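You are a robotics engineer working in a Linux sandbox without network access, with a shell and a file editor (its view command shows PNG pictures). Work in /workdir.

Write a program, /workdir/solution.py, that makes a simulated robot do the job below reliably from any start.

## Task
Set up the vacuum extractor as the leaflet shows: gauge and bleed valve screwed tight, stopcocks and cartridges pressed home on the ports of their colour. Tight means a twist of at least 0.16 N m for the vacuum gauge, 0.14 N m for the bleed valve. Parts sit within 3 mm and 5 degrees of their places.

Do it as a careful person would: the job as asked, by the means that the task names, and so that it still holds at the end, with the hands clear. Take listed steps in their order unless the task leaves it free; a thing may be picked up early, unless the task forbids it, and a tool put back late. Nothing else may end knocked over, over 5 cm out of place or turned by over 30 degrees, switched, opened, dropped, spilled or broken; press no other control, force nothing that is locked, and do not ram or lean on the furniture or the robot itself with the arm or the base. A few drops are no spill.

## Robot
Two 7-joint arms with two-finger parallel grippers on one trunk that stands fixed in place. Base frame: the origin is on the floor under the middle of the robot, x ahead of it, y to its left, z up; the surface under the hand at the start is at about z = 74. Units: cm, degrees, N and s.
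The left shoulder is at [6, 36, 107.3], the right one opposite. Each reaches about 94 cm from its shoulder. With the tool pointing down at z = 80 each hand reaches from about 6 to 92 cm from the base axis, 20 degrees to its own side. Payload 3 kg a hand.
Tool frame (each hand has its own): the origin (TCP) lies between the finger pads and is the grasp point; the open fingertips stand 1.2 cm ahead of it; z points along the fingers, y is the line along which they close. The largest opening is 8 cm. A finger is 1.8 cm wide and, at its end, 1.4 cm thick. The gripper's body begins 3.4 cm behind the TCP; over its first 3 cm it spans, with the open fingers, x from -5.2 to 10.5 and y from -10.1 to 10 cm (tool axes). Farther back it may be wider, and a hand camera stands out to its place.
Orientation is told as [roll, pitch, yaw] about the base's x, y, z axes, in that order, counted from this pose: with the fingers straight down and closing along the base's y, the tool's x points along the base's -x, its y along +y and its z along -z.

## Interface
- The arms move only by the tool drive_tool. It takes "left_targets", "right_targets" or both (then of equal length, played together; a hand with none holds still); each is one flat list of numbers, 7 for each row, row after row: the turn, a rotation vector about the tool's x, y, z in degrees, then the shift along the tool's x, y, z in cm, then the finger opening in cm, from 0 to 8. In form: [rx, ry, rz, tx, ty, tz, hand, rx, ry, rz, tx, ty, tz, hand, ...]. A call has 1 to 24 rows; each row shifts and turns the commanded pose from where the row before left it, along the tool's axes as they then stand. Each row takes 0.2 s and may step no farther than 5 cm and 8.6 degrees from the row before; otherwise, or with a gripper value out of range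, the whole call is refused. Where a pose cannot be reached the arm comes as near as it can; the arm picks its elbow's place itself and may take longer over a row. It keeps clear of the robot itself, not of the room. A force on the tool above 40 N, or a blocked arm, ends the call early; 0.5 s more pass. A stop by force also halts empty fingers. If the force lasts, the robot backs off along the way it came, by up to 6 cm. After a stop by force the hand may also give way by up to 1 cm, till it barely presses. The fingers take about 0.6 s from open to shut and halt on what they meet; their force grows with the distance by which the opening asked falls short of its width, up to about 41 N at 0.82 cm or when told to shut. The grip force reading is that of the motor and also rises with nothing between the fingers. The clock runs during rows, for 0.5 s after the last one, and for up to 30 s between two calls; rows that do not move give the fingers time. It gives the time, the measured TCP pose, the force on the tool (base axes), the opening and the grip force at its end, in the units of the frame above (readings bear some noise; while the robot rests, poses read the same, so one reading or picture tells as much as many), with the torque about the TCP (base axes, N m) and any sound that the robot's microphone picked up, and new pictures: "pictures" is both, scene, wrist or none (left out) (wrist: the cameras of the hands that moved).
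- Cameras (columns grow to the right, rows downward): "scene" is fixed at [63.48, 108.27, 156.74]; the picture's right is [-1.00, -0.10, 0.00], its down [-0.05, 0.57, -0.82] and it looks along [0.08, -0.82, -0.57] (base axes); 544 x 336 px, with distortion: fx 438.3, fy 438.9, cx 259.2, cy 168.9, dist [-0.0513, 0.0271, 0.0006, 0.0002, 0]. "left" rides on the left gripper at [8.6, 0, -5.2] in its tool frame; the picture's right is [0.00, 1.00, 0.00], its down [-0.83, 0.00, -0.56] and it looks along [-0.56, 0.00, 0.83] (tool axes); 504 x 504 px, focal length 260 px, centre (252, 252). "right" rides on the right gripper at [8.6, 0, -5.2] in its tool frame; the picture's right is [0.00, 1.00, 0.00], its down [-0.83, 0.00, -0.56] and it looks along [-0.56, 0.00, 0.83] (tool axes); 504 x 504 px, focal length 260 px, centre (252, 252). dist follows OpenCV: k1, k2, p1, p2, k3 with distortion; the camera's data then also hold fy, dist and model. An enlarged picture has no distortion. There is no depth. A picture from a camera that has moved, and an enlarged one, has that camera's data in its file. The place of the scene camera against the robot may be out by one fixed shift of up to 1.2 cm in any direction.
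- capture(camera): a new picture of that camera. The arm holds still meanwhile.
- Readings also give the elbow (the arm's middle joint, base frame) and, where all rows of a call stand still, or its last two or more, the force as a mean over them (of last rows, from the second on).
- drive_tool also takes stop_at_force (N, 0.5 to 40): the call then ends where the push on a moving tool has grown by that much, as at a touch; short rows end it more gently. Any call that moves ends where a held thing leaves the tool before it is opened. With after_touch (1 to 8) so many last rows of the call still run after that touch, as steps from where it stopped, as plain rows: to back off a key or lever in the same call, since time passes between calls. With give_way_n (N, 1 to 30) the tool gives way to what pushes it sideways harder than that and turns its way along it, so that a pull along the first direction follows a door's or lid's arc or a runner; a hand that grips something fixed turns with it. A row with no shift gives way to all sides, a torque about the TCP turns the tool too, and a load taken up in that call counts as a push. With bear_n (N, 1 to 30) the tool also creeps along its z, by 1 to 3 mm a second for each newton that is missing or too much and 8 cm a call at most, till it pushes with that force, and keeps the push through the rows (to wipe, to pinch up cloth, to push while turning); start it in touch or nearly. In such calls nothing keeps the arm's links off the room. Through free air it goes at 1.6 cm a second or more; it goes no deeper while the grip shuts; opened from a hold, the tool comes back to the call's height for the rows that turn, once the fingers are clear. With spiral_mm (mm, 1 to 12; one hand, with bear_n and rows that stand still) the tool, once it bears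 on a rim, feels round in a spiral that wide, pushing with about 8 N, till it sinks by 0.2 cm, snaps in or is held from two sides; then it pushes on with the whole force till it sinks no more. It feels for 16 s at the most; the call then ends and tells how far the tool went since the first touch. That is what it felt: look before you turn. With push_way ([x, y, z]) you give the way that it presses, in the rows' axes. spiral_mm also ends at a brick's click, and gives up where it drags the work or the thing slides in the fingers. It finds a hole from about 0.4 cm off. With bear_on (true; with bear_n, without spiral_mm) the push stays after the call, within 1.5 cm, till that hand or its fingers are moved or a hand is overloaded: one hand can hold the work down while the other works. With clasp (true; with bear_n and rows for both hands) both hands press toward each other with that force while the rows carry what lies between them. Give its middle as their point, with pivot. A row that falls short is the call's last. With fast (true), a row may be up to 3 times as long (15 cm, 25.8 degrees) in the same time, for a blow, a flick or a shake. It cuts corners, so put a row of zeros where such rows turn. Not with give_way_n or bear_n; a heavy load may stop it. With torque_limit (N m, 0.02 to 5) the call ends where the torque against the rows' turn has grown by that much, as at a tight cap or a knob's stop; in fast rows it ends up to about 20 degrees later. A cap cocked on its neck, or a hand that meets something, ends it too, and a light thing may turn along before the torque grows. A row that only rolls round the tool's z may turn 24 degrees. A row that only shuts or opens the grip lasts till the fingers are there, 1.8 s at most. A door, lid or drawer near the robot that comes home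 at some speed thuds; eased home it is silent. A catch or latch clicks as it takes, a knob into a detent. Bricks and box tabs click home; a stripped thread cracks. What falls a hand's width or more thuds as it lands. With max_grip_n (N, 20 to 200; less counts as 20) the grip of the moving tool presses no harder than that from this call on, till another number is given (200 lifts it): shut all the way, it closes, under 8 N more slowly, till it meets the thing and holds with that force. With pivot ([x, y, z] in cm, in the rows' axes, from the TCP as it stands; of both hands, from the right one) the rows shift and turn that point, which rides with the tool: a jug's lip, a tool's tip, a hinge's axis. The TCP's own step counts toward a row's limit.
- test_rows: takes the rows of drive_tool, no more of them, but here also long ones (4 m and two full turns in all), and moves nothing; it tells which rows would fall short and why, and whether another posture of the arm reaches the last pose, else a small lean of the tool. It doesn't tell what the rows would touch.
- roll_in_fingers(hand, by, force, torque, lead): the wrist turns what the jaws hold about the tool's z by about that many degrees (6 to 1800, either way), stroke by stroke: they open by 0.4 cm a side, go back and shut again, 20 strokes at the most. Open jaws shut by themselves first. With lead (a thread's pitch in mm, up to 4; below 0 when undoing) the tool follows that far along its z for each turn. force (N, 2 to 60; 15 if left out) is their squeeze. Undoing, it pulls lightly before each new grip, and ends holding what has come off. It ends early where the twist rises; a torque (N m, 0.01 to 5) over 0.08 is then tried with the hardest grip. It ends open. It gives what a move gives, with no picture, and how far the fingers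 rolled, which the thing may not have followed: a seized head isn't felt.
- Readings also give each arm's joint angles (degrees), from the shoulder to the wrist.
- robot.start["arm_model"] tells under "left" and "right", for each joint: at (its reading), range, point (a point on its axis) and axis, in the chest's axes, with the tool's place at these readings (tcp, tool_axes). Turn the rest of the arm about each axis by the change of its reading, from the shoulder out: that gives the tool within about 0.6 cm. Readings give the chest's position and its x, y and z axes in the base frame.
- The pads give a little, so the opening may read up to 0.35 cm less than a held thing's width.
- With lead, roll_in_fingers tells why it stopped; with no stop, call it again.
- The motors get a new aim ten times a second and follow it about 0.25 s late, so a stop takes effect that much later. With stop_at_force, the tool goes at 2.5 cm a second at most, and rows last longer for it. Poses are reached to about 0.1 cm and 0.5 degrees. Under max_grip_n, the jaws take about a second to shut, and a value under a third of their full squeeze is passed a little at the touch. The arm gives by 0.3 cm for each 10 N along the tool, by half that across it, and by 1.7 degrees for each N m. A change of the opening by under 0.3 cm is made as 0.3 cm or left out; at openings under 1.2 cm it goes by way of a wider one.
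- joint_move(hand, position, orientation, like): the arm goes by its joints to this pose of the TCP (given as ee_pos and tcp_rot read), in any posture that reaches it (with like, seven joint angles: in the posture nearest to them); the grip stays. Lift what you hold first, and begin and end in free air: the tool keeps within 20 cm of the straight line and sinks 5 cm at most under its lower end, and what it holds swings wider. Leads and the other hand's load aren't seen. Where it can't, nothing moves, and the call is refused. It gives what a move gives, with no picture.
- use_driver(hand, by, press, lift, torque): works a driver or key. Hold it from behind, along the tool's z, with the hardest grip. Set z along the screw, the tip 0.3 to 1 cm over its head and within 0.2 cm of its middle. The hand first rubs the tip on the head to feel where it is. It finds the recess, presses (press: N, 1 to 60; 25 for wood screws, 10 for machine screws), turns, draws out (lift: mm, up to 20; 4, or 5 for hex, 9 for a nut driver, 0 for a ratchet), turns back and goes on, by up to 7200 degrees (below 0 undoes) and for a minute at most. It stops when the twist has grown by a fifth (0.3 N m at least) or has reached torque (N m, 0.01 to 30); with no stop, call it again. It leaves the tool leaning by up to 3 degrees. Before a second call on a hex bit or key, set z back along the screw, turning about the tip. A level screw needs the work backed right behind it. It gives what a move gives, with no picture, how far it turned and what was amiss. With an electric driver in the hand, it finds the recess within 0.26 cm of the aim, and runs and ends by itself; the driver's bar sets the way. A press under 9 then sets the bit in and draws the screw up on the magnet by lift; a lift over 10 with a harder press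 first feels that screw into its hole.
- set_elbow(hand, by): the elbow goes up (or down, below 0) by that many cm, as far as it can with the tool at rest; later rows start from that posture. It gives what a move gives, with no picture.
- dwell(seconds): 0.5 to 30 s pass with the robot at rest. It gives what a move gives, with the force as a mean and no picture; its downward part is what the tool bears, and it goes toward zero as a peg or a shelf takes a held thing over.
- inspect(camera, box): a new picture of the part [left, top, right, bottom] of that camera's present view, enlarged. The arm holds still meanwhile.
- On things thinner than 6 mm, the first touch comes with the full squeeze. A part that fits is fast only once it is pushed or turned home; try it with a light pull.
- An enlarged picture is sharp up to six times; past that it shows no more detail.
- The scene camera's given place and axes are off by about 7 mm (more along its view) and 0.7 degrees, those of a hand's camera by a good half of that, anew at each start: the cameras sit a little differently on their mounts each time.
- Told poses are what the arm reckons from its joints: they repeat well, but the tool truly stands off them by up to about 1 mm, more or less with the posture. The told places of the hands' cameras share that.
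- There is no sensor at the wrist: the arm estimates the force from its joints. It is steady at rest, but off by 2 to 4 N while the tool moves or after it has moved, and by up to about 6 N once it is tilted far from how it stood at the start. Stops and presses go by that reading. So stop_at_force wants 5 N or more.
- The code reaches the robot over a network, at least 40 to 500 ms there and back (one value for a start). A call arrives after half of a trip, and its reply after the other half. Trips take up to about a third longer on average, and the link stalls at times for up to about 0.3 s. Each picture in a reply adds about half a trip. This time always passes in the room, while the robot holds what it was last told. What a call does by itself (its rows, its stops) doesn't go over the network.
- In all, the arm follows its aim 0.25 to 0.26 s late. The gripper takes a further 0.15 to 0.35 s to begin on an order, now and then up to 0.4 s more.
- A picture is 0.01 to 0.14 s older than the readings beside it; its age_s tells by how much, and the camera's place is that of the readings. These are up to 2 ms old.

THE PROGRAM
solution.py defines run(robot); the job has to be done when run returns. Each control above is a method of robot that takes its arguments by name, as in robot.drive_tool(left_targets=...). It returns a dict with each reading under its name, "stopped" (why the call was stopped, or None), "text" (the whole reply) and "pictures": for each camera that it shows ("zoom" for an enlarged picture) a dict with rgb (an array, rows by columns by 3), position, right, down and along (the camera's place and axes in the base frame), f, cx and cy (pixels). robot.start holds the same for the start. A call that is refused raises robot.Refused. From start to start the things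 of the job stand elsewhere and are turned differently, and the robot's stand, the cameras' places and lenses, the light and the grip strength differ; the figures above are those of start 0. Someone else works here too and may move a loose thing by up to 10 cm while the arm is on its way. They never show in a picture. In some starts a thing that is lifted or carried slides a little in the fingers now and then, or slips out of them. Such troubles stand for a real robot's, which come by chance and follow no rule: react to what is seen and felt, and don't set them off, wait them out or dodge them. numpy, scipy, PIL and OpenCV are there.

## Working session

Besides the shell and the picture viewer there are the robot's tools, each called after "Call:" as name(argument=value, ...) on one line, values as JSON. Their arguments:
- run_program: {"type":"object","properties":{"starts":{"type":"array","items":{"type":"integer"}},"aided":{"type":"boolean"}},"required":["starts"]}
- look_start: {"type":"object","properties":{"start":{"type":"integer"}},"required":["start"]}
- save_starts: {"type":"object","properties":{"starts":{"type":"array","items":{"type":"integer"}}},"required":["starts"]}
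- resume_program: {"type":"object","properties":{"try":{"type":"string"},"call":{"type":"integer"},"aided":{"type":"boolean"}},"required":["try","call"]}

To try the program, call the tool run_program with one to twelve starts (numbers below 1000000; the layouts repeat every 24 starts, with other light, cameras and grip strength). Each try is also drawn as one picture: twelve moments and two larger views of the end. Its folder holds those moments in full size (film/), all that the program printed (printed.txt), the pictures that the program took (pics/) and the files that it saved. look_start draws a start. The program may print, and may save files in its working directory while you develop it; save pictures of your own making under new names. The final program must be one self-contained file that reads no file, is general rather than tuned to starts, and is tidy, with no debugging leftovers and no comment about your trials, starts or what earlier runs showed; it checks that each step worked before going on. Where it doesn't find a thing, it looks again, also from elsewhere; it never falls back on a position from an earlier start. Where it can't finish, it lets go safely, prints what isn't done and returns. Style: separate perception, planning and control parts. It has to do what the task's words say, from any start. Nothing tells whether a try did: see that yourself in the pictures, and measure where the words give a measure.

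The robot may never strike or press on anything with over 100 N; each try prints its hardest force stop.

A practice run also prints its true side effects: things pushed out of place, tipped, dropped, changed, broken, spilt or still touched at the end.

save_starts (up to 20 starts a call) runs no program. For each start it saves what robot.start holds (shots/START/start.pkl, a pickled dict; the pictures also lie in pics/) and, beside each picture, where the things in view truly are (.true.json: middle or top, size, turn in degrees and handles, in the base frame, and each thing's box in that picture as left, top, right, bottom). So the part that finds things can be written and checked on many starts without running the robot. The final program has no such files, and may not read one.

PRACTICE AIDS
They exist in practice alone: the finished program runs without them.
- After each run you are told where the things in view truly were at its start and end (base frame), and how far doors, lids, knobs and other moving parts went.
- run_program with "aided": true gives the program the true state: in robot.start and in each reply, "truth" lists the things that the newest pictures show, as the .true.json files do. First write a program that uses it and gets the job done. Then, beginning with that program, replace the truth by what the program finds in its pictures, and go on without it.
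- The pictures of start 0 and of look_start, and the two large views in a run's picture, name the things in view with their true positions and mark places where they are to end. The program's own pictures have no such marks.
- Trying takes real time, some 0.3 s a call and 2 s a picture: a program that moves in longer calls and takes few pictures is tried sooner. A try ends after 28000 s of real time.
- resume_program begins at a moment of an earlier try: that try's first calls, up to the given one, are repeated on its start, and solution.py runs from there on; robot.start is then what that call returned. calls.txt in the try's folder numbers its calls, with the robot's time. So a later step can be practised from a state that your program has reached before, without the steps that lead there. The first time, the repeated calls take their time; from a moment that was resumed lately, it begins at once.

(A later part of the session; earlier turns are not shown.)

```bash
cd /workdir && cat src/5_job.py
```

```text
# ======================================================================
# The job
# ======================================================================

class Workplace:
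    """The two arms and the things known to be round them."""

    def __init__(self, robot):
        readings = dict(robot.start)
        self.arms = {side: Arm(robot, side, readings) for side in SIGN}
        self.things = []

    def every(self, kind):
        return [thing for thing in self.things if thing.kind == kind]

    def the(self, kind):
        return self.every(kind)[0]

    def others(self, *things):
        left_out = [part for thing in things for part in thing.family]
        return [thing for thing in self.things if thing not in left_out and not thing.lost]

    def travel(self, arm, goal):
        for other in self.arms.values():
            if other is not arm:
                self.park(other)
        self.follow_route(arm, within_reach(goal, arm.side))

    def park(self, arm):
        rest = tool_at((52, 42 * SIGN[arm.side], 110), -30 * SIGN[arm.side])
        if apart(arm.pose, rest)[0] > 2:
            self.follow_route(arm, rest)

    def follow_route(self, arm, goal):
        body = np.vstack([hand_shape(max(arm.jaws, arm.opening)).skin(1.2)]
                         + [apply(part.local, part.shape.skin(1.0)) for part in arm.load])
        floor = BENCH + (TANK_RIM + 1.5 if level_distance(arm.pose, goal) > 5 else 0)
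        arm.move(*route(arm.pose, goal, arm.side, body, self.others(*arm.load), floor))


STANDS = {"left": ("tank", "rack", "tube holder", "fitting holder"),
          "right": ("lid", "stopcock holder", "cartridge holder")}
# The agreement from which one picture is enough to tell where a thing stands.
SURE = {"tank": 0.42, "rack": 0.62, "lid": 0.68, "tube holder": 0.45, "fitting holder": 0.5,
        "stopcock holder": 0.64, "cartridge holder": 0.6}


class Scout(Workplace):
    """Moves the hand cameras about to find and measure things."""

    def view(self, arm, thing, points=None):
        return arm.look(points, screens_of(self.others(thing)))

    def search(self, arm, things, middle, spans):
        """Looks for standing things round a place, from one viewpoint after another."""
        if any(part.kind in LONG for part in arm.load):
            arm = self.arms[OTHER[arm.side]]
        sightings, sign = {thing: [] for thing in things}, SIGN[arm.side]
        known = self.others(*things, *arm.load)
        x, y = np.clip(middle[0] - 2, 55, 71), sign * np.clip(sign * middle[1], 6, 45)
        for dx, dy, yaw in ((0, 0, 0), (-4, 7, -50), (-7, -3, 35), (-8, 4, -120)):
            self.travel(arm, tool_at((x + dx, y + sign * dy, 109), sign * yaw, 15))
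            view = arm.look(None, screens_of(arm.load))
            for thing, earlier in list(sightings.items()):
                found = [(mark, pose) for mark, pose in search_bench(view, thing.whole, middle, spans)
                         if clearance(apply(standing(pose), thing.shape.skin(1.0)) + (0, 0, 0.5), known) > -0.4]
                mark, pose = found[0] if found else (0, thing.pose)
                if mark > SURE[thing.kind] or any(mark > 0.3 and apart(pose, seen)[0] < 1.5 for seen in earlier):
                    thing.pose = standing(facing_like(pose, thing.pose))
                    del sightings[thing]
                earlier.append(pose)
            if not sightings:
                return view
        raise Trouble(f"the {next(iter(sightings))} is not to be found")

    def survey(self, arm, target):
        """Finds the things on the arm's side and calibrates its camera on one of them."""
        things = [Thing(kind, frame(yaw=-90)) for kind in STANDS[arm.side]]
        for thing in things:
            for kind, place in STOCK.get(thing.kind, ()):
                Thing(kind, thing.pose @ frame(*place), thing)
        view = self.search(arm, things, (73, 19 * SIGN[arm.side]), (22, 28))
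        self.things += [part for thing in things for part in thing.family]
        target = self.the(target)
        for _ in range(3):
            if self.calibrate(arm, target):
                break
            self.search(arm, [target], target.pose[:2, 3], (13, 13))
        else:
            raise Trouble(f"the {arm.side} camera could not be calibrated")
        view.pose = view.told @ arm.correction
        for thing in things:
            if thing is not target:
                thing.pose = fit_standing(view, thing.whole, thing.pose)[1]

    def calibrate(self, arm, thing):
        groups, poses = [], []
        for height, yaws in ((24, (0, -90, -180)), (16, (-180, -90))):
            groups.append([])
            for yaw in yaws:
                self.travel(arm, tool_at(thing.pose[:3, 3] + (0, 0, height), yaw * SIGN[arm.side]))
                view = arm.look()
                rough = candidates([view], thing.shape, spun(thing.pose, range(-4, 5)), (2.4, 2.4), 0.2)[0]
                groups[-1].append(view)
                poses.append(fit([view], thing.shape, rough, (3, 3, 1, 1, 1, 20), 0.4))
                if agreement([view], thing.shape, poses[-1]) < 0.5:
                    return False
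        correction, pose = calibrate(groups, thing.shape, poses)
        if min(agreement([view], thing.shape, pose) for group in groups for view in group) < 0.5:
            return False
        arm.correction, thing.pose = correction, pose
        return True

    def locate(self, arm, thing):
        """Measures where a thing stands, with all that it bears, near its known place."""
        whole = thing.whole
        view = self.view(arm, thing, apply(thing.pose, whole.corners * (1.1, 1.3, 1)))
        mark, thing.pose = fit_standing(view, whole, thing.pose)
        if thing.kind in STOCK and mark < 0.7:
            # A row of like parts also matches fairly well one slot off.
            shifted = max((fit_standing(view, whole, thing.pose @ frame(x)) for x in (-4.5, 4.5)), key=first)
            if shifted[0] > mark + 0.1:
                mark, thing.pose = shifted
        if thing.kind == "tank" and not thing.load:
            thing.pose = fit([view], feet_shape(), thing.pose, STANDING)
        return mark, view

    def sight(self, arm, thing, viewpoint):
        """Measures a standing thing from a viewpoint, given in its frame; looks farther if it seems to have gone."""
        needed = 0.45 if thing.kind in STOCK else SURE[thing.kind]
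        for _ in range(4):
            self.travel(arm, upright(thing.pose) @ viewpoint)
            before = thing.pose
            mark, view = self.locate(arm, thing)
            if mark < needed:
                thing.pose, needed = before, 0.25
                self.search(arm, [thing], before[:2, 3], (13, 13))
                if apart(before, thing.pose)[0] > 1.5:
                    raise Moved(f"the {thing} has been moved")
            elif apart(before, thing.pose)[0] < 1.2:
                return view
        raise Trouble(f"the {thing} does not keep its place")

    def measure(self, arm, part):
        """Measures from close by where a part rests."""
        view = self.view(arm, part, apply(part.pose, part.shape.corners))
        mark, part.pose = best_fit([view], part.shape, [part.pose], (0.3, 0.3, 0.03, 0.3, 0.3, 2), 0.15)
        return mark, view

    def measure_held(self, arm, part, grips):
        """Measures how a part lies in the fingers, from guesses at that in the tool frame."""
        view = self.view(arm, part, apply(part.pose, part.shape.corners + (0, 0, -0.5)))
        mark, pose = max((fit_held(view, part.shape, arm.pose @ grip, arm.pose) for grip in grips), key=first)
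        if mark > 0.3:
            part.pose = pose
        return mark, view

    def measure_seat(self, arm, seat):
        """Measures from close by where a seat's base lies round its mouth."""
        base, shape, trust = seat.base, seat.base.whole, (0.3, 0.3, 0.02, 0.05, 0.05, 0.2)
        if base.kind in SLOT_RADIUS:
            shape.ring(*seat.spot[:2, 3], base.shape.height, SLOT_RADIUS[base.kind], 48)
            trust = (0.15, 0.15, 0.15, 0.05, 0.05, 0.2)
        mouth = upright(raised(seat.pose, seat.depth))
        view = self.view(arm, base, apply(mouth, Shape().ring(0, 0, 0, 2.5).points))
        mark, base.pose = best_fit([view], shape, [base.pose], trust, 0.15, mouth)
        return mark, view

    def measure_seated(self, arm, part):
        view = self.view(arm, part, apply(part.pose, part.shape.corners))
        rough = candidates([view], part.shape, [part.pose], (0.6, 0.6), 0.06)
        mark, part.pose = best_fit([view], part.shape, [part.pose, *rough], (0.3, 0.3, 0.15, 2, 2, 5), 0.2)
        return mark, view

    def read_colours(self, arm, kind):
        holder = self.the(f"{kind} holder")
        for yaw in (90, 130, 50, 90):
            with suppress(Moved):
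                view = self.sight(arm, holder, tool_at((0, -2, 20), yaw, 15))
                for part in holder.load:
                    part.colour = part_colour(view, part, part.pose)
            if {part.colour for part in self.every(kind)} == set(COLOURS):
                return
        raise Trouble(f"the colours in the {holder} are not clear")

    def read_ports(self, arm):
        """Tells the lid's ends apart by the brass boss; gives the place of each colour's port."""
        lid = self.the("lid")
        for yaw in (0, 40, -40, 0):
            with suppress(Moved):
                view = self.sight(arm, lid, tool_at((0, 0, 19), yaw + np.copysign(90, -yaw_of(lid.pose))))
                brass, black = (view.colours(apply(lid.pose, Shape().ring(x, 0, BOSS_TOP, 0.86).points)).sum()
                                for x in BOSSES.values())
                if black > brass:
                    lid.pose = lid.pose @ turn(0, 0, 180)
                ports = {ring_colour(view, lid.pose, x, LID_TOP, 0.95): x for x in PORTS}
                if set(ports) == set(COLOURS):
                    return ports
        raise Trouble("the colours of the ports are not clear")


# The agreement from which several pictures are enough to tell how a part lies, where that is more than usual.
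LIKELY = {"rack": 0.62, "lid": 0.6, "gauge": 0.52}


class Finder(Scout):
    """Looks for parts that have got lost."""

    def find(self, part, seat):
        """Finds a part in its seat, in a slot near the place where it was lost, or else lying about."""
        found = part.kind in LONG and self.find_long(part)
        places = feasible((level_distance(part.pose, place.pose), place) for place in (seat, *free_slots(part))
                          if not found or apart(part.pose, place.pose)[0] < 1.5)
        found |= any(self.find_perched(part, place) for distance, place in places if distance < 15)
        if not found and (part.fast or part.kind in LONG or not self.find_fallen(part)):
            raise Impasse(f"the {part} is not to be found")
        part.lost = False

    def two_views(self, part, points):
        """Pictures of the points from two sides, by the part's own hand unless they lie far over."""
        own = SIDE[part.kind]
        arm = self.arms[own if SIGN[own] * points[:, 1].mean() > -10 else OTHER[own]]
        views = []
        for tool in plan_views(points, arm.side, self.others(part)):
            self.travel(arm, tool)
            views.append(self.view(arm, part, points))
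        return views

    def find_perched(self, part, seat):
        """Tells whether the part stands in the seat."""
        stand = seat.base.root
        for _ in range(2):
            with suppress(Trouble):
                self.sight(self.arms[SIDE[part.kind]], stand, tool_at((0, -2, stand.whole.height + 14), 90, 15))
                break
        views = self.two_views(part, apply(seat.pose, part.shape.corners))
        mark, pose = fit_perched(views, part, seat.pose)
        sits = apart(pose, seat.pose)[0] < seat.play + 0.15 and tilt_of(pose) < 5
        if mark > 0.3 and sits and colour_fits(views, part, pose):
            part.put(pose, seat.base)
        return part.carrier is seat.base

    def overviews(self, part):
        """Pictures of the bench from above, first round the place where the part was lost."""
        own = SIDE[part.kind]
        for side in (own, OTHER[own]):
            sign = SIGN[side]
            y = np.clip(sign * part.pose[1, 3], 8, 40)
            for x, y, yaw in ((70, y, 0), (67, y, -90), (68, 12, -170), (62, 45, -60)):
                self.travel(self.arms[side], tool_at((x, sign * y, 109), sign * yaw, 15))
                yield self.view(self.arms[side], part)

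    def find_fallen(self, part):
        """Tells whether a small part has been found lying about."""
        things, tried = self.others(part), []
        for overview in self.overviews(part):
            for point in telltales(overview, part, things, 3):
                if all(np.linalg.norm(point - other) > 1.5 for other in tried):
                    tried.append(point)
                    views = self.two_views(part, point + Shape().ring(0, 0, 0, part.shape.height).points)
                    if self.settle_on(part, views, fit_fallen(views, part, point, overview.eye)):
                        return True
        return False

    def find_long(self, part):
        """Tells whether the rack or the lid has been found, upright or askew."""
        overviews = self.overviews(part)
        for pair in zip(overviews, overviews):
            mark, pose = search_bench(pair[0], part.shape, part.pose[:2, 3], (18, 18))[0]
            if mark > SURE[part.kind]:
                part.pose = standing(facing_like(pose, part.pose))
                return True
            marks, poses = zip(*search_askew(pair, part))
            if marks[0] > 0.55:
                views = [*pair, *self.two_views(part, apply(poses[0], part.shape.corners))]
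                if self.settle_on(part, views, fit_askew(views, part.shape, poses[:3])):
                    return True
        return False

    def settle_on(self, part, views, fits):
        """Takes the best of the fits, given as (agreement, pose), that can be the part; tells whether there is one."""
        solid = [thing for thing in self.others(part) if thing is not part.home]
        options = []
        for mark, pose in fits:
            skin = apply(pose, part.shape.skin())
            over_bench = skin[skin[:, 0] >= min(FRONT, np.median(skin[:, 0]))]
            sunk = max(0, -0.12 - clearance(over_bench, solid, from_above=False))
            if part.kind in COLOURED:
                mark += 0.1 * any(part_colour(view, part, pose) == (part.colour or "yellow") for view in views)
            if mark > LIKELY.get(part.kind, 0.44) and sunk < 0.33 and colour_fits(views, part, pose):
                options.append((sunk / 2 - mark, pose))
        if options:
            part.pose = cheapest(options)[1]
        return bool(options)


# The wrist's twist for each thread, which lies above the part's by the friction of the joint.
THREADS = {"gauge": 0.34, "valve": 0.27}
PUSH_FITS = ("stopcock", "cartridge")


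class Handler(Finder):
    """Takes parts up and puts them down."""

    def take(self, arm, part, seat):
        """Grasps a part that stands ready, so that it can go to the seat."""
        hold, stand = plan_pick(part, seat, arm.side, self.others(part)), part.root
        arm.jaws = OPENING[part.kind]
        if tilt_of(stand.pose) < 2 and stand.pose[2, 3] < BENCH + 0.5:
            over = inv(stand.pose) @ part.pose @ hold
            self.sight(arm, stand, raised(over, max(8, 15 - over[2, 3])))
        else:
            self.travel(arm, short_of(part.pose @ hold, 8))
        self.seize(arm, part, hold, WIDTH[part.kind] - 0.45, WIDTH[part.kind] + 0.25)

    def seize(self, arm, part, hold, narrowest, widest):
        """From above a part: measures it once more, then grasps it at the hold, a tool pose in its frame."""
        part.bad_holds.append(hold)
        before = part.pose
        arm.move(*[short_of(before @ hold, 3.5)] * 2)
        mark, view = self.measure(arm, part)
        if mark < 0.3 or not colour_fits([view], part, part.pose):
            raise Trouble(f"the {part} is not in its place")
        spin = yaw_of(inv(before) @ part.pose)
        if abs(spin) > 8 and part.carrier is not None:
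            raise Moved(f"the {part} is turned otherwise than it seemed")
        goal = part.pose @ turn(0, 0, -spin * has_fallen_over(part)) @ hold
        arm.move(short_of(goal, 2.2))
        if arm.feel(goal, step=1, stop_at_force=7) and apart(arm.pose, goal)[0] > 0.25:
            raise Trouble(f"the fingers met the {part} too early")
        arm.grasp(part, narrowest, widest)
        part.bad_holds.pop()

    def bring(self, arm, part, seat):
        """Carries the held part to the mouth of a seat."""
        base, stand = seat.base, seat.base.root
        over = raised(seat.pose @ inv(part.local), seat.depth + 2)
        if base.kind not in STOCK:
            self.sight(arm, stand, inv(stand.pose) @ over @ frame(-7 if part.kind in LONG else 0))
        if base.kind in STOCK or part.kind in LONG:
            self.travel(arm, raised(seat.pose @ inv(part.local), seat.depth + 2))
        if self.measure_held(arm, part, [part.local])[0] < (0.5 if part.kind in LONG else 0.3):
            raise Trouble(f"it is not clear how the {part} lies in the fingers")
        if part.kind in LONG:
            way = [pose @ inv(part.local) for pose in corner_first(raised(seat.pose, seat.depth), arm.side)]
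            arm.move(way[0])
            arm.feel(*(tool for tool in way for _ in range(2)), step=0.3, stop_at_force=22)
        else:
            self.measure_seat(arm, seat)
            arm.move(raised(seat.pose @ inv(part.local), seat.depth + 0.5))

    def insert(self, arm, part, seat, grope=False):
        """Lowers the held part into the seat with a light push."""
        goal = seat.pose @ inv(part.local)
        arm.heard = ""
        left = self.push_in(arm, seat, goal)
        if grope and left > seat.play:
            arm.drive([np.zeros(6)] * 2, bear_n=8, spiral_mm=3, push_way=(-arm.pose[2, :3]).tolist())
            left = self.push_in(arm, seat, raised(arm.pose, (goal - arm.pose)[2, 3]))
        if left > seat.play and "snap" not in arm.heard:
            arm.rise(max(1, seat.depth + 1 - left))
            raise Trouble(f"the {part} stopped {left:.1f} cm short of its seat")

    def push_in(self, arm, seat, goal):
        """Moves the hand down toward the goal until it touches; gives the way that is left."""
        arm.feel(raised(goal, -seat.push / 20), step=0.5, stop_at_force=seat.push)
        if (arm.pose - goal)[2, 3] > seat.play - 0.2:
            # The hand backs off after a touch, and a thread that has taken would lift the lid with it.
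            arm.feel(raised(goal, seat.play - 0.35), step=0.2, stop_at_force=seat.push + 6)
        return (arm.pose - goal)[2, 3]

    def deliver(self, arm, part, seat):
        """Gets the held part into a seat; gives the seat, turned as the part is, or None if it does not go in."""
        for attempt in range(4):
            tool = plan_place(part.kind, part.local, seat, arm.side, self.others(part))[1]
            if tool is None:
                break
            met = seat._replace(spot=inv(seat.base.pose) @ tool @ part.local)
            try:
                self.bring(arm, part, met)
                self.insert(arm, part, met, attempt > 0 and part.kind not in LONG)
                return met
            except Trouble as trouble:
                if not arm.still_holds():
                    raise
                print(trouble)
        return None

    def fasten(self, arm, part, seat):
        """Screws or presses the inserted part home, if it is of that kind, and lets go of it."""
        if part.kind in PUSH_FITS:
            for force in (20, 30):
                if "snap" not in arm.heard:
                    arm.feel(raised(arm.pose, -2.4), step=0.15, stop_at_force=force)
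            if "snap" not in arm.heard:
                raise Trouble(f"the {part} did not snap home")
            # The hand backs off after a touch; the lid must not hang from it when the fingers open.
            arm.move(raised(arm.pose, min(0, (seat.pose - part.pose)[2, 3]) - 0.05))
        part.put(seat.pose, seat.base)
        if part.kind not in THREADS:
            arm.grip(OPENING[part.kind])
        elif not arm.screw(THREADS[part.kind]):
            raise Trouble(f"the {part} does not get tight")
        part.fast = part.kind in (*THREADS, *PUSH_FITS)
        arm.rise(4)

    def pick_up(self, part):
        """Takes up a part that has fallen over."""
        side, tool, opening = plan_rescue(part, free_slots(part), self.others(part))
        arm = self.arms[side]
        arm.jaws = opening
        self.travel(arm, short_of(tool, 6))
        self.seize(arm, part, inv(part.pose) @ tool, 0.3, opening)
        arm.rise(4, 1.0)
        self.measure_held(arm, part, settled_grips(part))

    def set_down(self, arm, part):
        """Stands the held part in a free slot of its holder, or else lays it on the bench."""
        slot = plan_stand(part.kind, part.local, free_slots(part), arm.side, self.others(part))[1]
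        if slot is None or self.deliver(arm, part, slot) is None:
            self.travel(arm, raised(plan_lay(part.kind, part.local, arm.side, self.others(part)), 3))
            self.lower(arm, part)
        self.abandon(arm, part)

    def lower(self, arm, part):
        """Lowers a part, if it is still held, until it touches what is below."""
        with suppress(Trouble):
            if arm.still_holds():
                arm.feel(raised(arm.pose, BENCH - 0.2 - part.points()[:, 2].min()), step=0.5, stop_at_force=6)

    def abandon(self, arm, part):
        """Opens the fingers and lifts them off a part, whose place is then in doubt."""
        part.put(part.pose, None)
        part.lost = True
        if arm.jaws == 0:
            arm.grip(max(OPENING[part.kind], arm.opening + 0.9))
        arm.feel(*[raised(arm.pose, 4)] * 2, step=1.5)


TRIES = 10


class Fitter(Handler):
    """Carries out single steps, and mends what goes wrong in them."""

    def draw_tank(self):
        """Draws the tank, unless it stands well, to where both hands reach all its ports."""
        arm, tank = self.arms[SIDE["tank"]], self.the("tank")
        place, slant = plan_tank(tank, self.others(tank)), plan_tank_grip(upright(tank.pose), self.others())
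        if slant is None or apart(place, tank.pose)[0] < 1.5:
            return
        arm.jaws, viewpoint = OPENING["tank"], raised(tank_grip(np.eye(4)), 9)
        self.sight(arm, tank, viewpoint)
        try:
            self.carry_tank(arm, tank, place, *slant)
        except Trouble as trouble:
            self.lower(arm, tank)
            self.abandon(arm, tank)
            tank.pose, tank.lost = standing(tank.pose), False
            self.search(arm, [tank], tank.pose[:2, 3], (13, 13))
            raise Moved(trouble) from trouble
        self.sight(arm, tank, viewpoint)

    def carry_tank(self, arm, tank, place, lean, tilt):
        before = upright(tank.pose)
        hold = tank_grip(before, lean, tilt)
        arm.move(*[short_of(hold, 3)] * 2)
        arm.move(hold, step=1, stop_at_force=8)
        if self.locate(arm, tank)[0] < 0.45 - (abs(lean) + tilt) / 200 or apart(before, tank.pose)[0] > 0.8:
            raise Trouble("the tank is not in its place")
        arm.grasp(tank, 0.3, WIDTH["tank"] + 0.25 + tilt / 25)
        # The pads square the wall between them.
        tank.local, arm.width = inv(tank_grip(np.eye(4), lean)), WIDTH["tank"]
        goal = place @ inv(tank.local)
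        arm.move(raised(arm.pose, 0.9), step=0.3)
        body = apply(tank.local, tank.shape.skin(1.0))
        arm.move(*route(raised(hold, 0.9), raised(goal, 0.9), arm.side, body, self.others(tank), BENCH, 1.2), step=1.5)
        arm.move(raised(goal, 0.5))
        arm.move(raised(arm.pose, -0.9), step=0.2)
        tank.put(place, None)
        arm.grip(OPENING["tank"])
        arm.rise(4)

    def install(self, part, base, spot):
        """Fits a part at a spot of its base."""
        seat = Seat(base, spot, *ENTRY[part.kind])
        for attempt in range(TRIES):
            try:
                self.make_ready(part, seat)
                if (attempt > 0 or part.kind in LONG) and self.the("lid").carrier is None:
                    self.draw_tank()
                self.fit(self.arms[SIDE[part.kind]], part, seat)
                return
            except Impasse:
                raise
            except Moved as trouble:
                print(trouble)
            except Trouble as trouble:
                print(trouble)
                self.regroup(part)
        raise Trouble(f"the {part} could not be fitted")

    def make_ready(self, part, seat):
        """Sees to it that the part's place is known and that it stands there, ready to be taken."""
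        for _ in range(5):
            if isinstance(part.carrier, Arm):
                self.set_down(part.carrier, part)
            if part.lost:
                self.find(part, seat)
            if not has_fallen_over(part):
                return
            self.pick_up(part)
        raise Trouble(f"the {part} could not be stood up")

    def fit(self, arm, part, seat):
        seated = part.carrier is seat.base
        if seated and (part.fast or part.kind not in (*THREADS, *PUSH_FITS)):
            return
        self.take(arm, part, seat)
        if seated and part.kind in THREADS:
            self.insert(arm, part, seat)
        else:
            arm.rise(4, 1.0)
            seat = self.deliver(arm, part, seat)
            if seat is None:
                raise Trouble(f"the {part} does not go in")
        self.fasten(arm, part, seat)
        mark = self.measure_seated(arm, part)[0]
        distance, angle = apart(seat.spot, part.local)
        if mark < 0.3 or distance > 0.45 or angle > 5:
            raise Trouble(f"the {part} does not sit as it should")
        part.local = frame(*part.local[:2, 3], seat.spot[2, 3], yaw_of(part.local)) if part.kind in LONG else seat.spot

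    def regroup(self, part):
        """After a mishap: unless the part is still held, draws the hand off it."""
        arm = min(self.arms.values(), key=lambda arm: apart(arm.pose, part.pose)[0])
        if not arm.still_holds():
            self.abandon(arm, part)


class Job(Fitter):
    """The leaflet's steps."""

    def __init__(self, robot):
        super().__init__(robot)
        self.ports = {}
        self.steps = [("finding the things", self.find_things), ("the rack", self.fit_rack),
                      ("the tubes", self.fit_tubes), ("the lid", self.fit_lid),
                      ("the gauge and the bleed valve", self.screw_fittings),
                      ("the stopcocks", self.fit_stopcocks), ("the cartridges", self.fit_cartridges)]

    def find_things(self):
        self.survey(self.arms["right"], "lid")
        self.ports = self.read_ports(self.arms["right"])
        self.survey(self.arms["left"], "rack")

    def fit_rack(self):
        self.install(self.the("rack"), self.the("tank"), frame(0, 0, TANK_FLOOR))

    def fit_tubes(self):
        for tube, x in zip(self.every("tube"), sorted(PORTS, key=abs)):
            self.install(tube, self.the("rack"), frame(x, 0, RACK_BASE))

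    def fit_lid(self):
        self.install(self.the("lid"), self.the("tank"), frame(0, 0, TANK_RIM - LID_UNDERSIDE))

    def screw_fittings(self):
        for kind, x in BOSSES.items():
            self.install(self.the(kind), self.the("lid"), frame(x, 0, BOSS_TOP - STEM))

    def fit_by_colour(self, kind, height):
        self.read_colours(self.arms[SIDE[kind]], kind)
        for part in sorted(self.every(kind), key=lambda part: self.ports[part.colour]):
            self.install(part, self.the("lid"), frame(self.ports[part.colour], 0, height))

    def fit_stopcocks(self):
        self.fit_by_colour("stopcock", STOPCOCK_FOOT)

    def fit_cartridges(self):
        self.fit_by_colour("cartridge", CARTRIDGE_FOOT)

    def leave(self):
        """Puts down what is still held and takes the hands away."""
        for arm in self.arms.values():
            for part in list(arm.load):
                try:
                    self.set_down(arm, part)
                except Trouble:
                    self.lower(arm, part)
                    self.abandon(arm, part)
            with suppress(Trouble):
                self.park(arm)


def run(robot):
    job = Job(robot)
    for index, (_, step) in enumerate(job.steps):
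        try:
            step()
        except Exception as trouble:
            print(f"{trouble}; not done: " + ", ".join(name for name, _ in job.steps[index:]))
            break
    job.leave()
```

```bash
cd /workdir && cat src/2_perception.py
```

```text
# ======================================================================
# Perception
# ======================================================================

class View:
    """A picture with its camera, and the things known to stand in the way."""

    def __init__(self, picture, correction, screens=()):
        self.rgb = picture["rgb"]
        self.smooth = cv2.GaussianBlur(self.rgb.astype(np.float32), (0, 0), 0.8)
        self.told = camera_pose(picture)
        self.pose = self.told @ correction
        self.focal = picture["f"]
        self.centre = np.array([picture["cx"], picture["cy"]]) - 0.5
        self.size = np.array(self.rgb.shape[1::-1])
        self.screens = list(screens)
        self.fields = {}

    @property
    def eye(self):
        return self.pose[:3, 3]

    def project(self, points):
        local = (points - self.eye) @ self.pose[:3, :3]
        return self.centre + self.focal * local[..., :2] / np.maximum(local[..., 2:], 0.1)

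    def normals(self, points, tangents):
        along = self.project(points + 0.01 * tangents) - self.project(points)
        along /= np.linalg.norm(along, axis=-1, keepdims=True) + 1e-12
        return np.stack([-along[..., 1], along[..., 0]], -1)

    def scale(self, point):
        """Pixels per cm at a point."""
        return self.focal / max(1.0, (point - self.eye) @ self.pose[:3, 2])

    def shows(self, points):
        pixels = self.project(points)
        return ((pixels > 3) & (pixels < self.size - 4)).all(1) & ~hidden(points, self.eye, self.screens)

    def edges(self, shape, pose):
        """The edge points of a shape that show in this picture, with their tangents."""
        points, tangents = shape.edges(apply(inv(pose), self.eye))
        points, tangents = apply(pose, points), tangents @ pose[:3, :3].T
        shown = self.shows(points)
        return points[shown], tangents[shown]

    def field(self, blur=0.0):
        """Edge directions as doubled angles; the length saturates at 1 with the contrast."""
        if not self.fields:
            gx, gy = (cv2.Sobel(self.smooth, cv2.CV_32F, *order, scale=1 / 8) for order in ((1, 0), (0, 1)))
            field = np.dstack([(gx * gx - gy * gy).sum(2), (2 * gx * gy).sum(2)])
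            power = np.linalg.norm(field, axis=2, keepdims=True)
            self.fields[0] = field / (power + max(6.0, 10 * float(np.median(power))))
        blur = round(2 * blur) / 2
        if blur not in self.fields:
            self.fields[blur] = cv2.GaussianBlur(self.fields[0], (0, 0), blur)
        return self.fields[blur]

    def colours(self, points):
        """The colours at those of the points that show."""
        pixels = np.rint(self.project(points[self.shows(points)])).astype(int)
        return self.smooth[pixels[:, 1], pixels[:, 0]]


def hidden(points, eye, screens, margin=0.04):
    """Which of the points lie behind one of the screens, given as (shape, pose)."""
    behind = np.zeros(len(points), bool)
    for shape, pose in screens:
        back = inv(pose)
        behind |= shape.hides(apply(back, points), apply(back, eye), margin)
    return behind


def screens_of(things):
    return [(thing.shape, thing.pose) for thing in things]


def camera_pose(picture):
    pose = frame(*picture["position"])
    axes = np.column_stack([picture["right"], picture["down"], picture["along"]])
    pose[:3, :3] = Rotation.from_matrix(axes).as_matrix()
    return pose


def sweep(view, shape, pose, shifts, blur, most=160):
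    """How well the picture's edges agree with the shape, for each shift of its pose."""
    points, tangents = view.edges(shape, pose)
    if len(points) < 8:
        return np.zeros(len(shifts))
    some = np.unique(np.linspace(0, len(points) - 1, most).astype(int))
    points, tangents = points[some], tangents[some]
    axes = view.pose[:3, :3]
    local, offsets = np.float32((points - view.eye) @ axes), np.float32(shifts @ axes)
    zoom = np.float32(view.focal) / np.maximum(offsets[:, 2:] + local[:, 2], np.float32(0.1))
    u, v = ((offsets[:, k:k + 1] + local[:, k]) * zoom + np.float32(view.centre[k]) for k in (0, 1))
    seen = cv2.remap(view.field(blur), u, v, cv2.INTER_LINEAR).reshape(len(shifts), -1)
    return seen @ np.float32(doubled(view.normals(points, tangents))).ravel() / len(points)


def doubled(directions):
    return np.c_[directions[:, 0] ** 2 - directions[:, 1] ** 2, 2 * directions.prod(1)]


def candidates(views, shape, poses, spans, steps, count=1, axes=np.eye(3), alike=10):
    """Those of the poses, each shifted along the axes within the spans, that agree best with the pictures.

    Of neighbours that differ by less than the angle alike, only the best is given.
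    """
    steps = np.broadcast_to(steps, len(spans))
    ranges = (np.arange(-limit, limit + 1) for limit in np.rint(spans / steps))
    grid = np.stack(np.meshgrid(*ranges), -1).reshape(-1, len(spans))
    shifts = grid * steps @ axes[:len(spans)]
    blurs = [0.45 * steps[0] * view.scale(apply(poses[0], shape.points.mean(0))) for view in views]
    scores = np.array([sum(sweep(view, shape, pose, shifts, blur) for view, blur in zip(views, blurs))
                       for pose in poses])
    turns = Rotation.from_matrix(np.array(poses)[:, :3, :3])
    found = []
    for _ in range(count):
        row, column = np.unravel_index(scores.argmax(), scores.shape)
        found.append(moved(poses[row], shifts[column]))
        similar = np.degrees((turns[row].inv() * turns).magnitude()) <= alike
        scores[np.ix_(similar, np.linalg.norm(grid - grid[column], axis=1) < 2.5 + alike // 30)] = -np.inf
    return found


def spun(pose, angles):
    """The pose turned about the upright through its origin, by each of the angles."""
    return [frame(*pose[:3, 3], angle) @ frame(*-pose[:3, 3]) @ pose for angle in angles]


def tipped(pose, height, tilts, step, spins=(0,)):
    """The pose tipped to all sides by each tilt, about the point of its axis at that height, and spun."""
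    pivot = frame(0, 0, height)
    return [pose @ pivot @ turn(tilt * np.cos(side), tilt * np.sin(side), 0) @ turn(0, 0, spin) @ inv(pivot)
            for tilt in tilts for spin in spins
            for side in np.linspace(0, 2 * np.pi, max(1, round(360 * np.sin(np.radians(tilt)) / step)), False)]


def edge_offsets(view, pixels, normals, reach):
    """Where the picture's edge lies along each normal (pixels), and its contrast."""
    steps = np.arange(-reach - 1, reach + 1.01, 0.5)
    profile = 0
    for side in (-2, 0, 2):
        spots = pixels[:, None] + steps[:, None] * normals[:, None] + side * (normals[:, None, ::-1] * (-1, 1))
        profile = profile + cv2.remap(view.smooth, spots.astype(np.float32), None, cv2.INTER_CUBIC,
                                      borderMode=cv2.BORDER_REPLICATE) / 3
    slope = np.linalg.norm(profile[:, 2:] - profile[:, :-2], axis=2)
    before, middle, after, steps = slope[:, :-2], slope[:, 1:-1], slope[:, 2:], steps[2:-2]
    merit = np.where((middle >= before) & (middle > after), middle, 0) * np.exp(-(steps / reach) ** 2)
    best = (np.arange(len(pixels)), merit.argmax(1))
    bend = np.minimum(before[best] - 2 * middle[best] + after[best], -1e-6)
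    offsets = steps[best[1]] + np.clip(0.25 * (before[best] - after[best]) / bend, -0.5, 0.5)
    return offsets, np.where(merit[best] > 0, middle[best], 0)


def edge_equations(view, shape, pose, reach, frames):
    """Weighted linear equations for the small motions, in the frames, that lay the shape on the picture."""
    points, tangents = view.edges(shape, pose)
    if len(points) == 0:
        return np.zeros((0, 6 * len(frames))), np.zeros(0)
    normals = view.normals(points, tangents)
    offsets, contrast = edge_offsets(view, view.project(points), normals, reach)
    weight = np.sqrt(np.clip((contrast - 1.5) / 8, 0, 1) / (1 + (offsets / max(0.6, reach / 4)) ** 2))
    local = (points - view.eye) @ view.pose[:3, :3]
    pull = np.c_[normals, -(normals * local[:, :2]).sum(1) / local[:, 2]] * (view.focal / local[:, 2:])
    pull = pull @ view.pose[:3, :3].T
    columns = []
    for about in frames:
        columns += [pull @ about[:3, :3], np.cross(points - about[:3, 3], pull) @ about[:3, :3] * np.pi / 180]
    weight /= EDGE_NOISE
    return np.hstack(columns) * weight[:, None], offsets * weight


def twist(motion):
    return frame(*motion[:3]) @ turn(*motion[3:])


# The error of one edge point in pixels, allowing for neighbours that err alike.
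EDGE_NOISE = 2.5
# How far a pose is trusted: along x, y, z and about x, y, z.
STANDING = (3, 3, 0.06, 0.1, 0.1, 20)
LOOSE = (3, 3, 3, 30, 30, 30)


def fit(views, shape, guess, trust, slack=0.25, about=None):
    """The pose that lays the shape's edges on the pictures', from a guess that is off by up to the slack."""
    about = upright(guess) if about is None else about
    prior = np.diag(1 / np.array(trust, float))
    motion, pose = np.zeros(6), guess
    for share in (1, 1, 0.6, 0.6, 0.3, 0.3, 0.15, 0.1, 0, 0):
        blocks = [edge_equations(view, shape, pose, max(2.5, share * slack * view.scale(pose[:3, 3])),
                                 [about @ frame(*motion[:3])]) for view in views]
        matrix = np.vstack([block[0] for block in blocks] + [prior])
        wanted = np.concatenate([block[1] for block in blocks] + [-prior @ motion])
        motion = motion + np.linalg.lstsq(matrix, wanted, rcond=None)[0]
        pose = about @ twist(motion) @ inv(about) @ guess
    return pose


def edge_marks(views, shape, pose):
    """For each edge point of the shape that shows, how well its picture bears it out: 1 at best."""
    marks = [np.zeros(0)]
    for view in views:
        points, tangents = view.edges(shape, pose)
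        if len(points):
            seen = cv2.remap(view.field(), np.float32(view.project(points))[None], None, cv2.INTER_LINEAR)[0]
            marks.append((seen * doubled(view.normals(points, tangents))).sum(1))
    return np.concatenate(marks)


def agreement(views, shape, pose):
    """The share, roughly, of the shape's edges that the pictures bear out."""
    marks = edge_marks(views, shape, pose)
    return float(marks.sum() / max(len(marks), 30))


def lever_spin(views, shape, pose):
    """The angle by which the pictures clearly show a part's lever to be turned from the pose."""
    def evidence(spin):
        turned = pose @ turn(0, 0, spin)
        if apply(turned, shape.lever)[2] < BENCH - 0.05:
            return -np.inf
        return (edge_marks(views, shape, turned) - 0.3).sum() + 2.5 * (spin == 0)

    return max(range(0, 360, 4), key=evidence)


def standing(pose):
    return frame(*pose[:2, 3], BENCH, yaw_of(pose))


def best_fit(views, shape, guesses, trust, slack, about=None):
    """The agreement and the pose of the best fit; the first guess has the benefit of the doubt."""
    poses = [fit(views, shape, guess, trust, slack, about) for guess in guesses]
    marks = [agreement(views, shape, pose) for pose in poses]
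    pose = poses[np.argmax(np.add(marks, 0.05 * (np.arange(len(marks)) == 0)))]
    if shape.lever and (spin := lever_spin(views, shape, pose)):
        pose = fit(views, shape, pose @ turn(0, 0, spin), trust, slack / 3, about)
    return agreement(views, shape, pose), pose


def fit_standing(view, shape, pose):
    """Agreement and pose of a thing that stands on the bench within about 2 cm of a pose."""
    pose = standing(pose)
    rough = candidates([view], shape, spun(pose, range(-5, 6)), (2, 2), 0.2)[0]
    return best_fit([view], shape, [pose, rough], STANDING, 0.25)


def fit_held(view, shape, pose, tool):
    """Agreement and pose of a part that may have slid, swung and turned between the pads."""
    def guesses(angles, spans, steps, count, alike=10):
        poses = [tool @ turn(*rotation) @ inv(tool) @ pose for rotation in itertools.product(*angles)]
        return candidates([view], shape, poses, spans, steps, count, (tool @ turn(0, -55, 0))[:3, [0, 2, 1]].T, alike)

    rocked = guesses(((0, -1, 1, -2, 2), (0,), (0,)), (0.25, 0.2, 0.2), (0.05, 0.2, 0.04), 2)
    swung = guesses(((0,), np.arange(-15, 15.1, 1.5), (0,)), (1.4, 1.4, 0.15), (0.08, 0.2, 0.05), 8)
    best = best_fit([view], shape, [*rocked, pose, *swung], (0.3, 0.08, 0.3, 1, 3, 1.5), 0.15, tool)
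    if best[0] > 0.65:
        return best
    turned = guesses(((0, -3, 3), range(-24, 25, 4), range(-12, 13, 2)), (1.2, 1.2, 0.15), 0.15, 6, 4)
    other = best_fit([view], shape, turned, (0.3, 0.08, 0.3, 2, 3, 3), 0.15, tool)
    return other if other[0] > best[0] + 0.12 else best


def search_bench(view, shape, middle, spans):
    """Where on the bench a thing that faces the robot shows best: (agreement, pose), the best first."""
    found = []
    for rough in candidates([view], shape, spun(frame(*middle, BENCH), range(-170, -9, 4)), spans, 0.55, 12):
        near = candidates([view], shape, spun(rough, np.arange(-4, 4.1, 1.33)), (0.6, 0.6), 0.15)
        found.append(best_fit([view], shape, near, (3, 3, 0.2, 0.2, 0.2, 20), 0.3))
    return sorted(found, key=first, reverse=True)


def calibrate(groups, shape, poses):
    """The correction of a hand camera's mount, from groups of views of one standing thing.

    The views of a group differ only by a turn of the wrist. The poses are the thing's as each
    view shows it by the told mount. Gives the correction and the thing's pose.
    """
    views = [view for group in groups for view in group]
    seen = [inv(view.told) @ pose for view, pose in zip(views, poses)]
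    corners = np.array(list(itertools.product((-8, 8), (-3, 3), (0, 6))), float)
    start = frame(*np.mean([pose[:2, 3] for pose in poses], 0), BENCH, yaw_of(poses[0]))
    trust = np.r_[[0.6] * 3, [0.6] * 3, 5, 5, 0.01, 0.1, 0.1, 20, ([0.04] * 3 + [0.06] * 3) * len(groups)]
    values = np.zeros(len(trust))
    for reach in (None, None, 8, 5, 4, 3, 2.5, 2.5, 2.5):
        correction, pose = twist(values[:6]), start @ twist(values[6:12])
        matrix, wanted = [np.diag(1 / trust)], [-values / trust]
        for index, group in enumerate(groups):
            columns = np.r_[:12, 12 + 6 * index:18 + 6 * index]
            there = pose @ twist(values[columns[12:]])
            for view in group:
                view.pose = view.told @ correction
                frames = [view.pose, there, there]
                if reach is None:
                    shown = apply(view.pose @ seen[views.index(view)], corners)
                    block, error = point_equations(apply(there, corners), shown, frames)
                else:
                    block, error = edge_equations(view, shape, there, reach, frames)
                rows = np.zeros((len(error), len(values)))
                rows[:, columns] = block * np.repeat([-1, 1, 1], 6)
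                matrix.append(rows)
                wanted.append(error)
        values = values + np.linalg.lstsq(np.vstack(matrix), np.concatenate(wanted), rcond=None)[0]
    return twist(values[:6]), start @ twist(values[6:12])


def point_equations(points, targets, frames):
    """Linear equations for the small motions, in the frames, that bring points onto targets."""
    pull, spots = np.tile(np.eye(3), (len(points), 1)) / 0.15, np.repeat(points, 3, 0)
    columns = []
    for about in frames:
        columns += [pull @ about[:3, :3], np.cross(spots - about[:3, 3], pull) @ about[:3, :3] * np.pi / 180]
    return np.hstack(columns), (targets - points).ravel() / 0.15


HUES = {"red": 2, "yellow": 46, "green": 145, "blue": 225}


def hue_masks(rgb):
    """For each strong colour, the pixels that have it."""
    hue, saturation, value = cv2.split(cv2.cvtColor(np.float32(rgb) / 255, cv2.COLOR_RGB2HSV))
    return {name: (saturation > 0.36) & (value > 0.1) & (np.abs(wrap(hue - own)) < 25) for name, own in HUES.items()}


def colour_name(colours):
    """The name of the strong colour that most of the samples have, or None."""
    if len(colours) == 0:
        return None
    votes = {name: mask.mean() for name, mask in hue_masks(colours[None]).items()}
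    name = max(votes, key=votes.get)
    return name if votes[name] > 0.4 else None


def ring_colour(view, pose, x, z, radius):
    return colour_name(view.colours(apply(pose, Shape().ring(x, 0, z, radius).points)))


# For each small part: the height of its most telling patch, that patch's tones beside the part's colour,
# and the tilts in which the part comes to rest on the bench.
TELLTALE = {"tube": (8.15, ("white",), (0, 90, 180)), "gauge": (2.4, ("white", "yellow"), (50, 90, 180)),
            "valve": (2.6, ("black",), (69, 180)), "stopcock": (2.3, (), (90, 180)),
            "cartridge": (5.7, (), (87, 180))}


# The height and the radius of the ring on which a part shows its colour; the gauge's stem is of yellow brass.
COLOURED = {"stopcock": (3.1, 0.5), "cartridge": (5.7, 0.7), "gauge": (0.9, 0.4)}


def part_colour(view, part, pose):
    return ring_colour(view, pose, 0, *COLOURED[part.kind])


def colour_fits(views, part, pose):
    """Tells that no picture shows another colour there than the part's own, if it has one."""
    return part.colour is None or all(part_colour(view, part, pose) in (None, part.colour) for view in views)


def telltales(view, part, things, count):
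    """Points where the picture has a lost part's tones and no known thing accounts for them; the likeliest first."""
    x, y = np.meshgrid(np.arange(FRONT + 1, BACK + 2, 0.25), np.arange(-60, 60, 0.25))
    points = np.dstack([x, y, np.full(x.shape, BENCH + 1)])
    pixels = np.float32(view.project(points))
    rgb = cv2.remap(view.smooth, pixels, None, cv2.INTER_LINEAR, borderMode=cv2.BORDER_REPLICATE)
    grey = rgb.mean(2)
    around = cv2.medianBlur(np.uint8(grey), 61) + 1.0
    patch, ground = (cv2.morphologyEx(grey, cv2.MORPH_OPEN, np.ones((size, size), np.uint8)) for size in (4, 17))
    masks = {**hue_masks(rgb), "black": grey < 0.55 * around,
             "white": np.clip(3 * (patch / np.maximum(ground, around) - 1.08), 0, 1)}
    weight = np.max([masks[tone] for tone in TELLTALE[part.kind][1] or (part.colour,)], axis=0).astype(np.float32)
    weight *= ((pixels > 0) & (pixels < view.size - 1)).all(2)
    marked = weight > 0
    supports = [thing for thing in things if thing.kind in (*STOCK, "lid")]
    blind = view.screens[:1] + screens_of(thing for thing in things if thing not in supports)
    weight[marked] *= np.where(hidden(points[marked], view.eye, screens_of(supports), 0.2), 0.2, 1)
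    weight[marked] *= ~hidden(points[marked], view.eye, blind, 0.35)
    distance = np.hypot(x - part.pose[0, 3], y - part.pose[1, 3])
    weight = cv2.GaussianBlur(weight, (0, 0), 2.5) / (1 + (distance / 25) ** 2)
    found = []
    while len(found) < count and weight.max() > 0.025:
        best = points[np.unravel_index(weight.argmax(), weight.shape)]
        weight[np.linalg.norm(points - best, axis=2) < 3.5] = 0
        ray = np.linspace(best, view.eye, 60)
        found.append(ray[np.argmin(hidden(ray, view.eye, screens_of(supports), 0.0))])
    return found


def refine(views, shape, guesses, height, spins=(0,), axes=np.eye(3)):
    """Agreement and pose of the fit from each rough guess at a thing that may lie in any way."""
    for guess in guesses:
        near = candidates(views, shape, tipped(guess, height, (0, 4, 8), 4, spins), (0.2, 0.2, 0.4), (0.1, 0.1, 0.2),
                          1, axes)
        yield best_fit(views, shape, near, LOOSE, 0.25, guess @ frame(0, 0, height))


def fit_fallen(views, part, point, eye):
    """Agreements and poses of a small part whose telling patch lies on the line from the point to the eye."""
    height, _, rests = TELLTALE[part.kind]
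    ray = (eye - point) / np.linalg.norm(eye - point)
    axes = Rotation.align_vectors([ray], [(0, 0, 1)])[0].as_matrix().T
    skin, span = part.shape.skin(), 2 if part.kind == "gauge" else 1
    spins = (0, 90, 180, 270) if part.shape.lever else (0,)
    guesses = []
    for tilts, step, depth, count in ((rests, 6, 0, 3), (range(0, 181, 15), 15, part.shape.height / 3, 6)):
        poses = tipped(frame(*point) @ frame(0, 0, -height), height, tilts, step, spins)
        poses = [moved(pose, ray * (depth + (point[2] - 1 - apply(pose, skin)[:, 2].min()) / ray[2])) for pose in poses]
        guesses += candidates(views, part.shape, poses, (span, span, depth + 0.3), (0.2, 0.2, 0.3), count, axes, 20)
    return refine(views, part.shape, guesses, height, axes=axes)


# The angles by which the long parts may come to rest rolled about their length.
ROLLS = {"lid": (0, 20, -20), "rack": (0, 20, -20, 45, -45, 75, -75, 106, -106)}


def fit_askew(views, shape, guesses):
    """Agreements and poses of a long part that lies within about 1 cm and 10 degrees of one of the guesses."""
    middle = shape.height / 2
    near = [candidates(views, shape, tipped(guess, middle, (0, 5, 10), 5, (-4, 0, 4)), (0.8, 0.8, 1.2), 0.4)[0]
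            for guess in guesses]
    return sorted(refine(views, shape, near, middle, (0, -2, 2)), key=first, reverse=True)


def search_askew(views, part):
    """Agreements and poses of a long part that has come down near its last place, perhaps on top of something."""
    shape, skin, guesses = part.shape, part.shape.skin(1.0), []
    for roll in ROLLS[part.kind]:
        poses = [upright(part.pose) @ turn(0, 0, yaw) @ turn(0, pitch, 0) @ turn(roll, 0, 0) @ frame(z=-shape.height / 2)
                 for yaw in range(-88, 89, 8) for pitch in (0, 10, -10, 20, -20, 32, -32)]
        poses = [raised(pose, BENCH + 6 - apply(pose, skin)[:, 2].min()) for pose in poses]
        guesses += candidates(views, shape, poses, (14, 14, 6), 1.2, 3, alike=25)
    return fit_askew(views, shape, guesses)


def fit_perched(views, part, spot):
    """Agreement and pose of a part that stands at a spot, however it is turned there."""
    rough = candidates(views, part.shape, [spot], (0.3, 0.3, 0.8), 0.1, 2)
    return best_fit(views, part.shape, [spot, *rough], (0.3, 0.3, 0.4, 2, 2, 10), 0.2)
```

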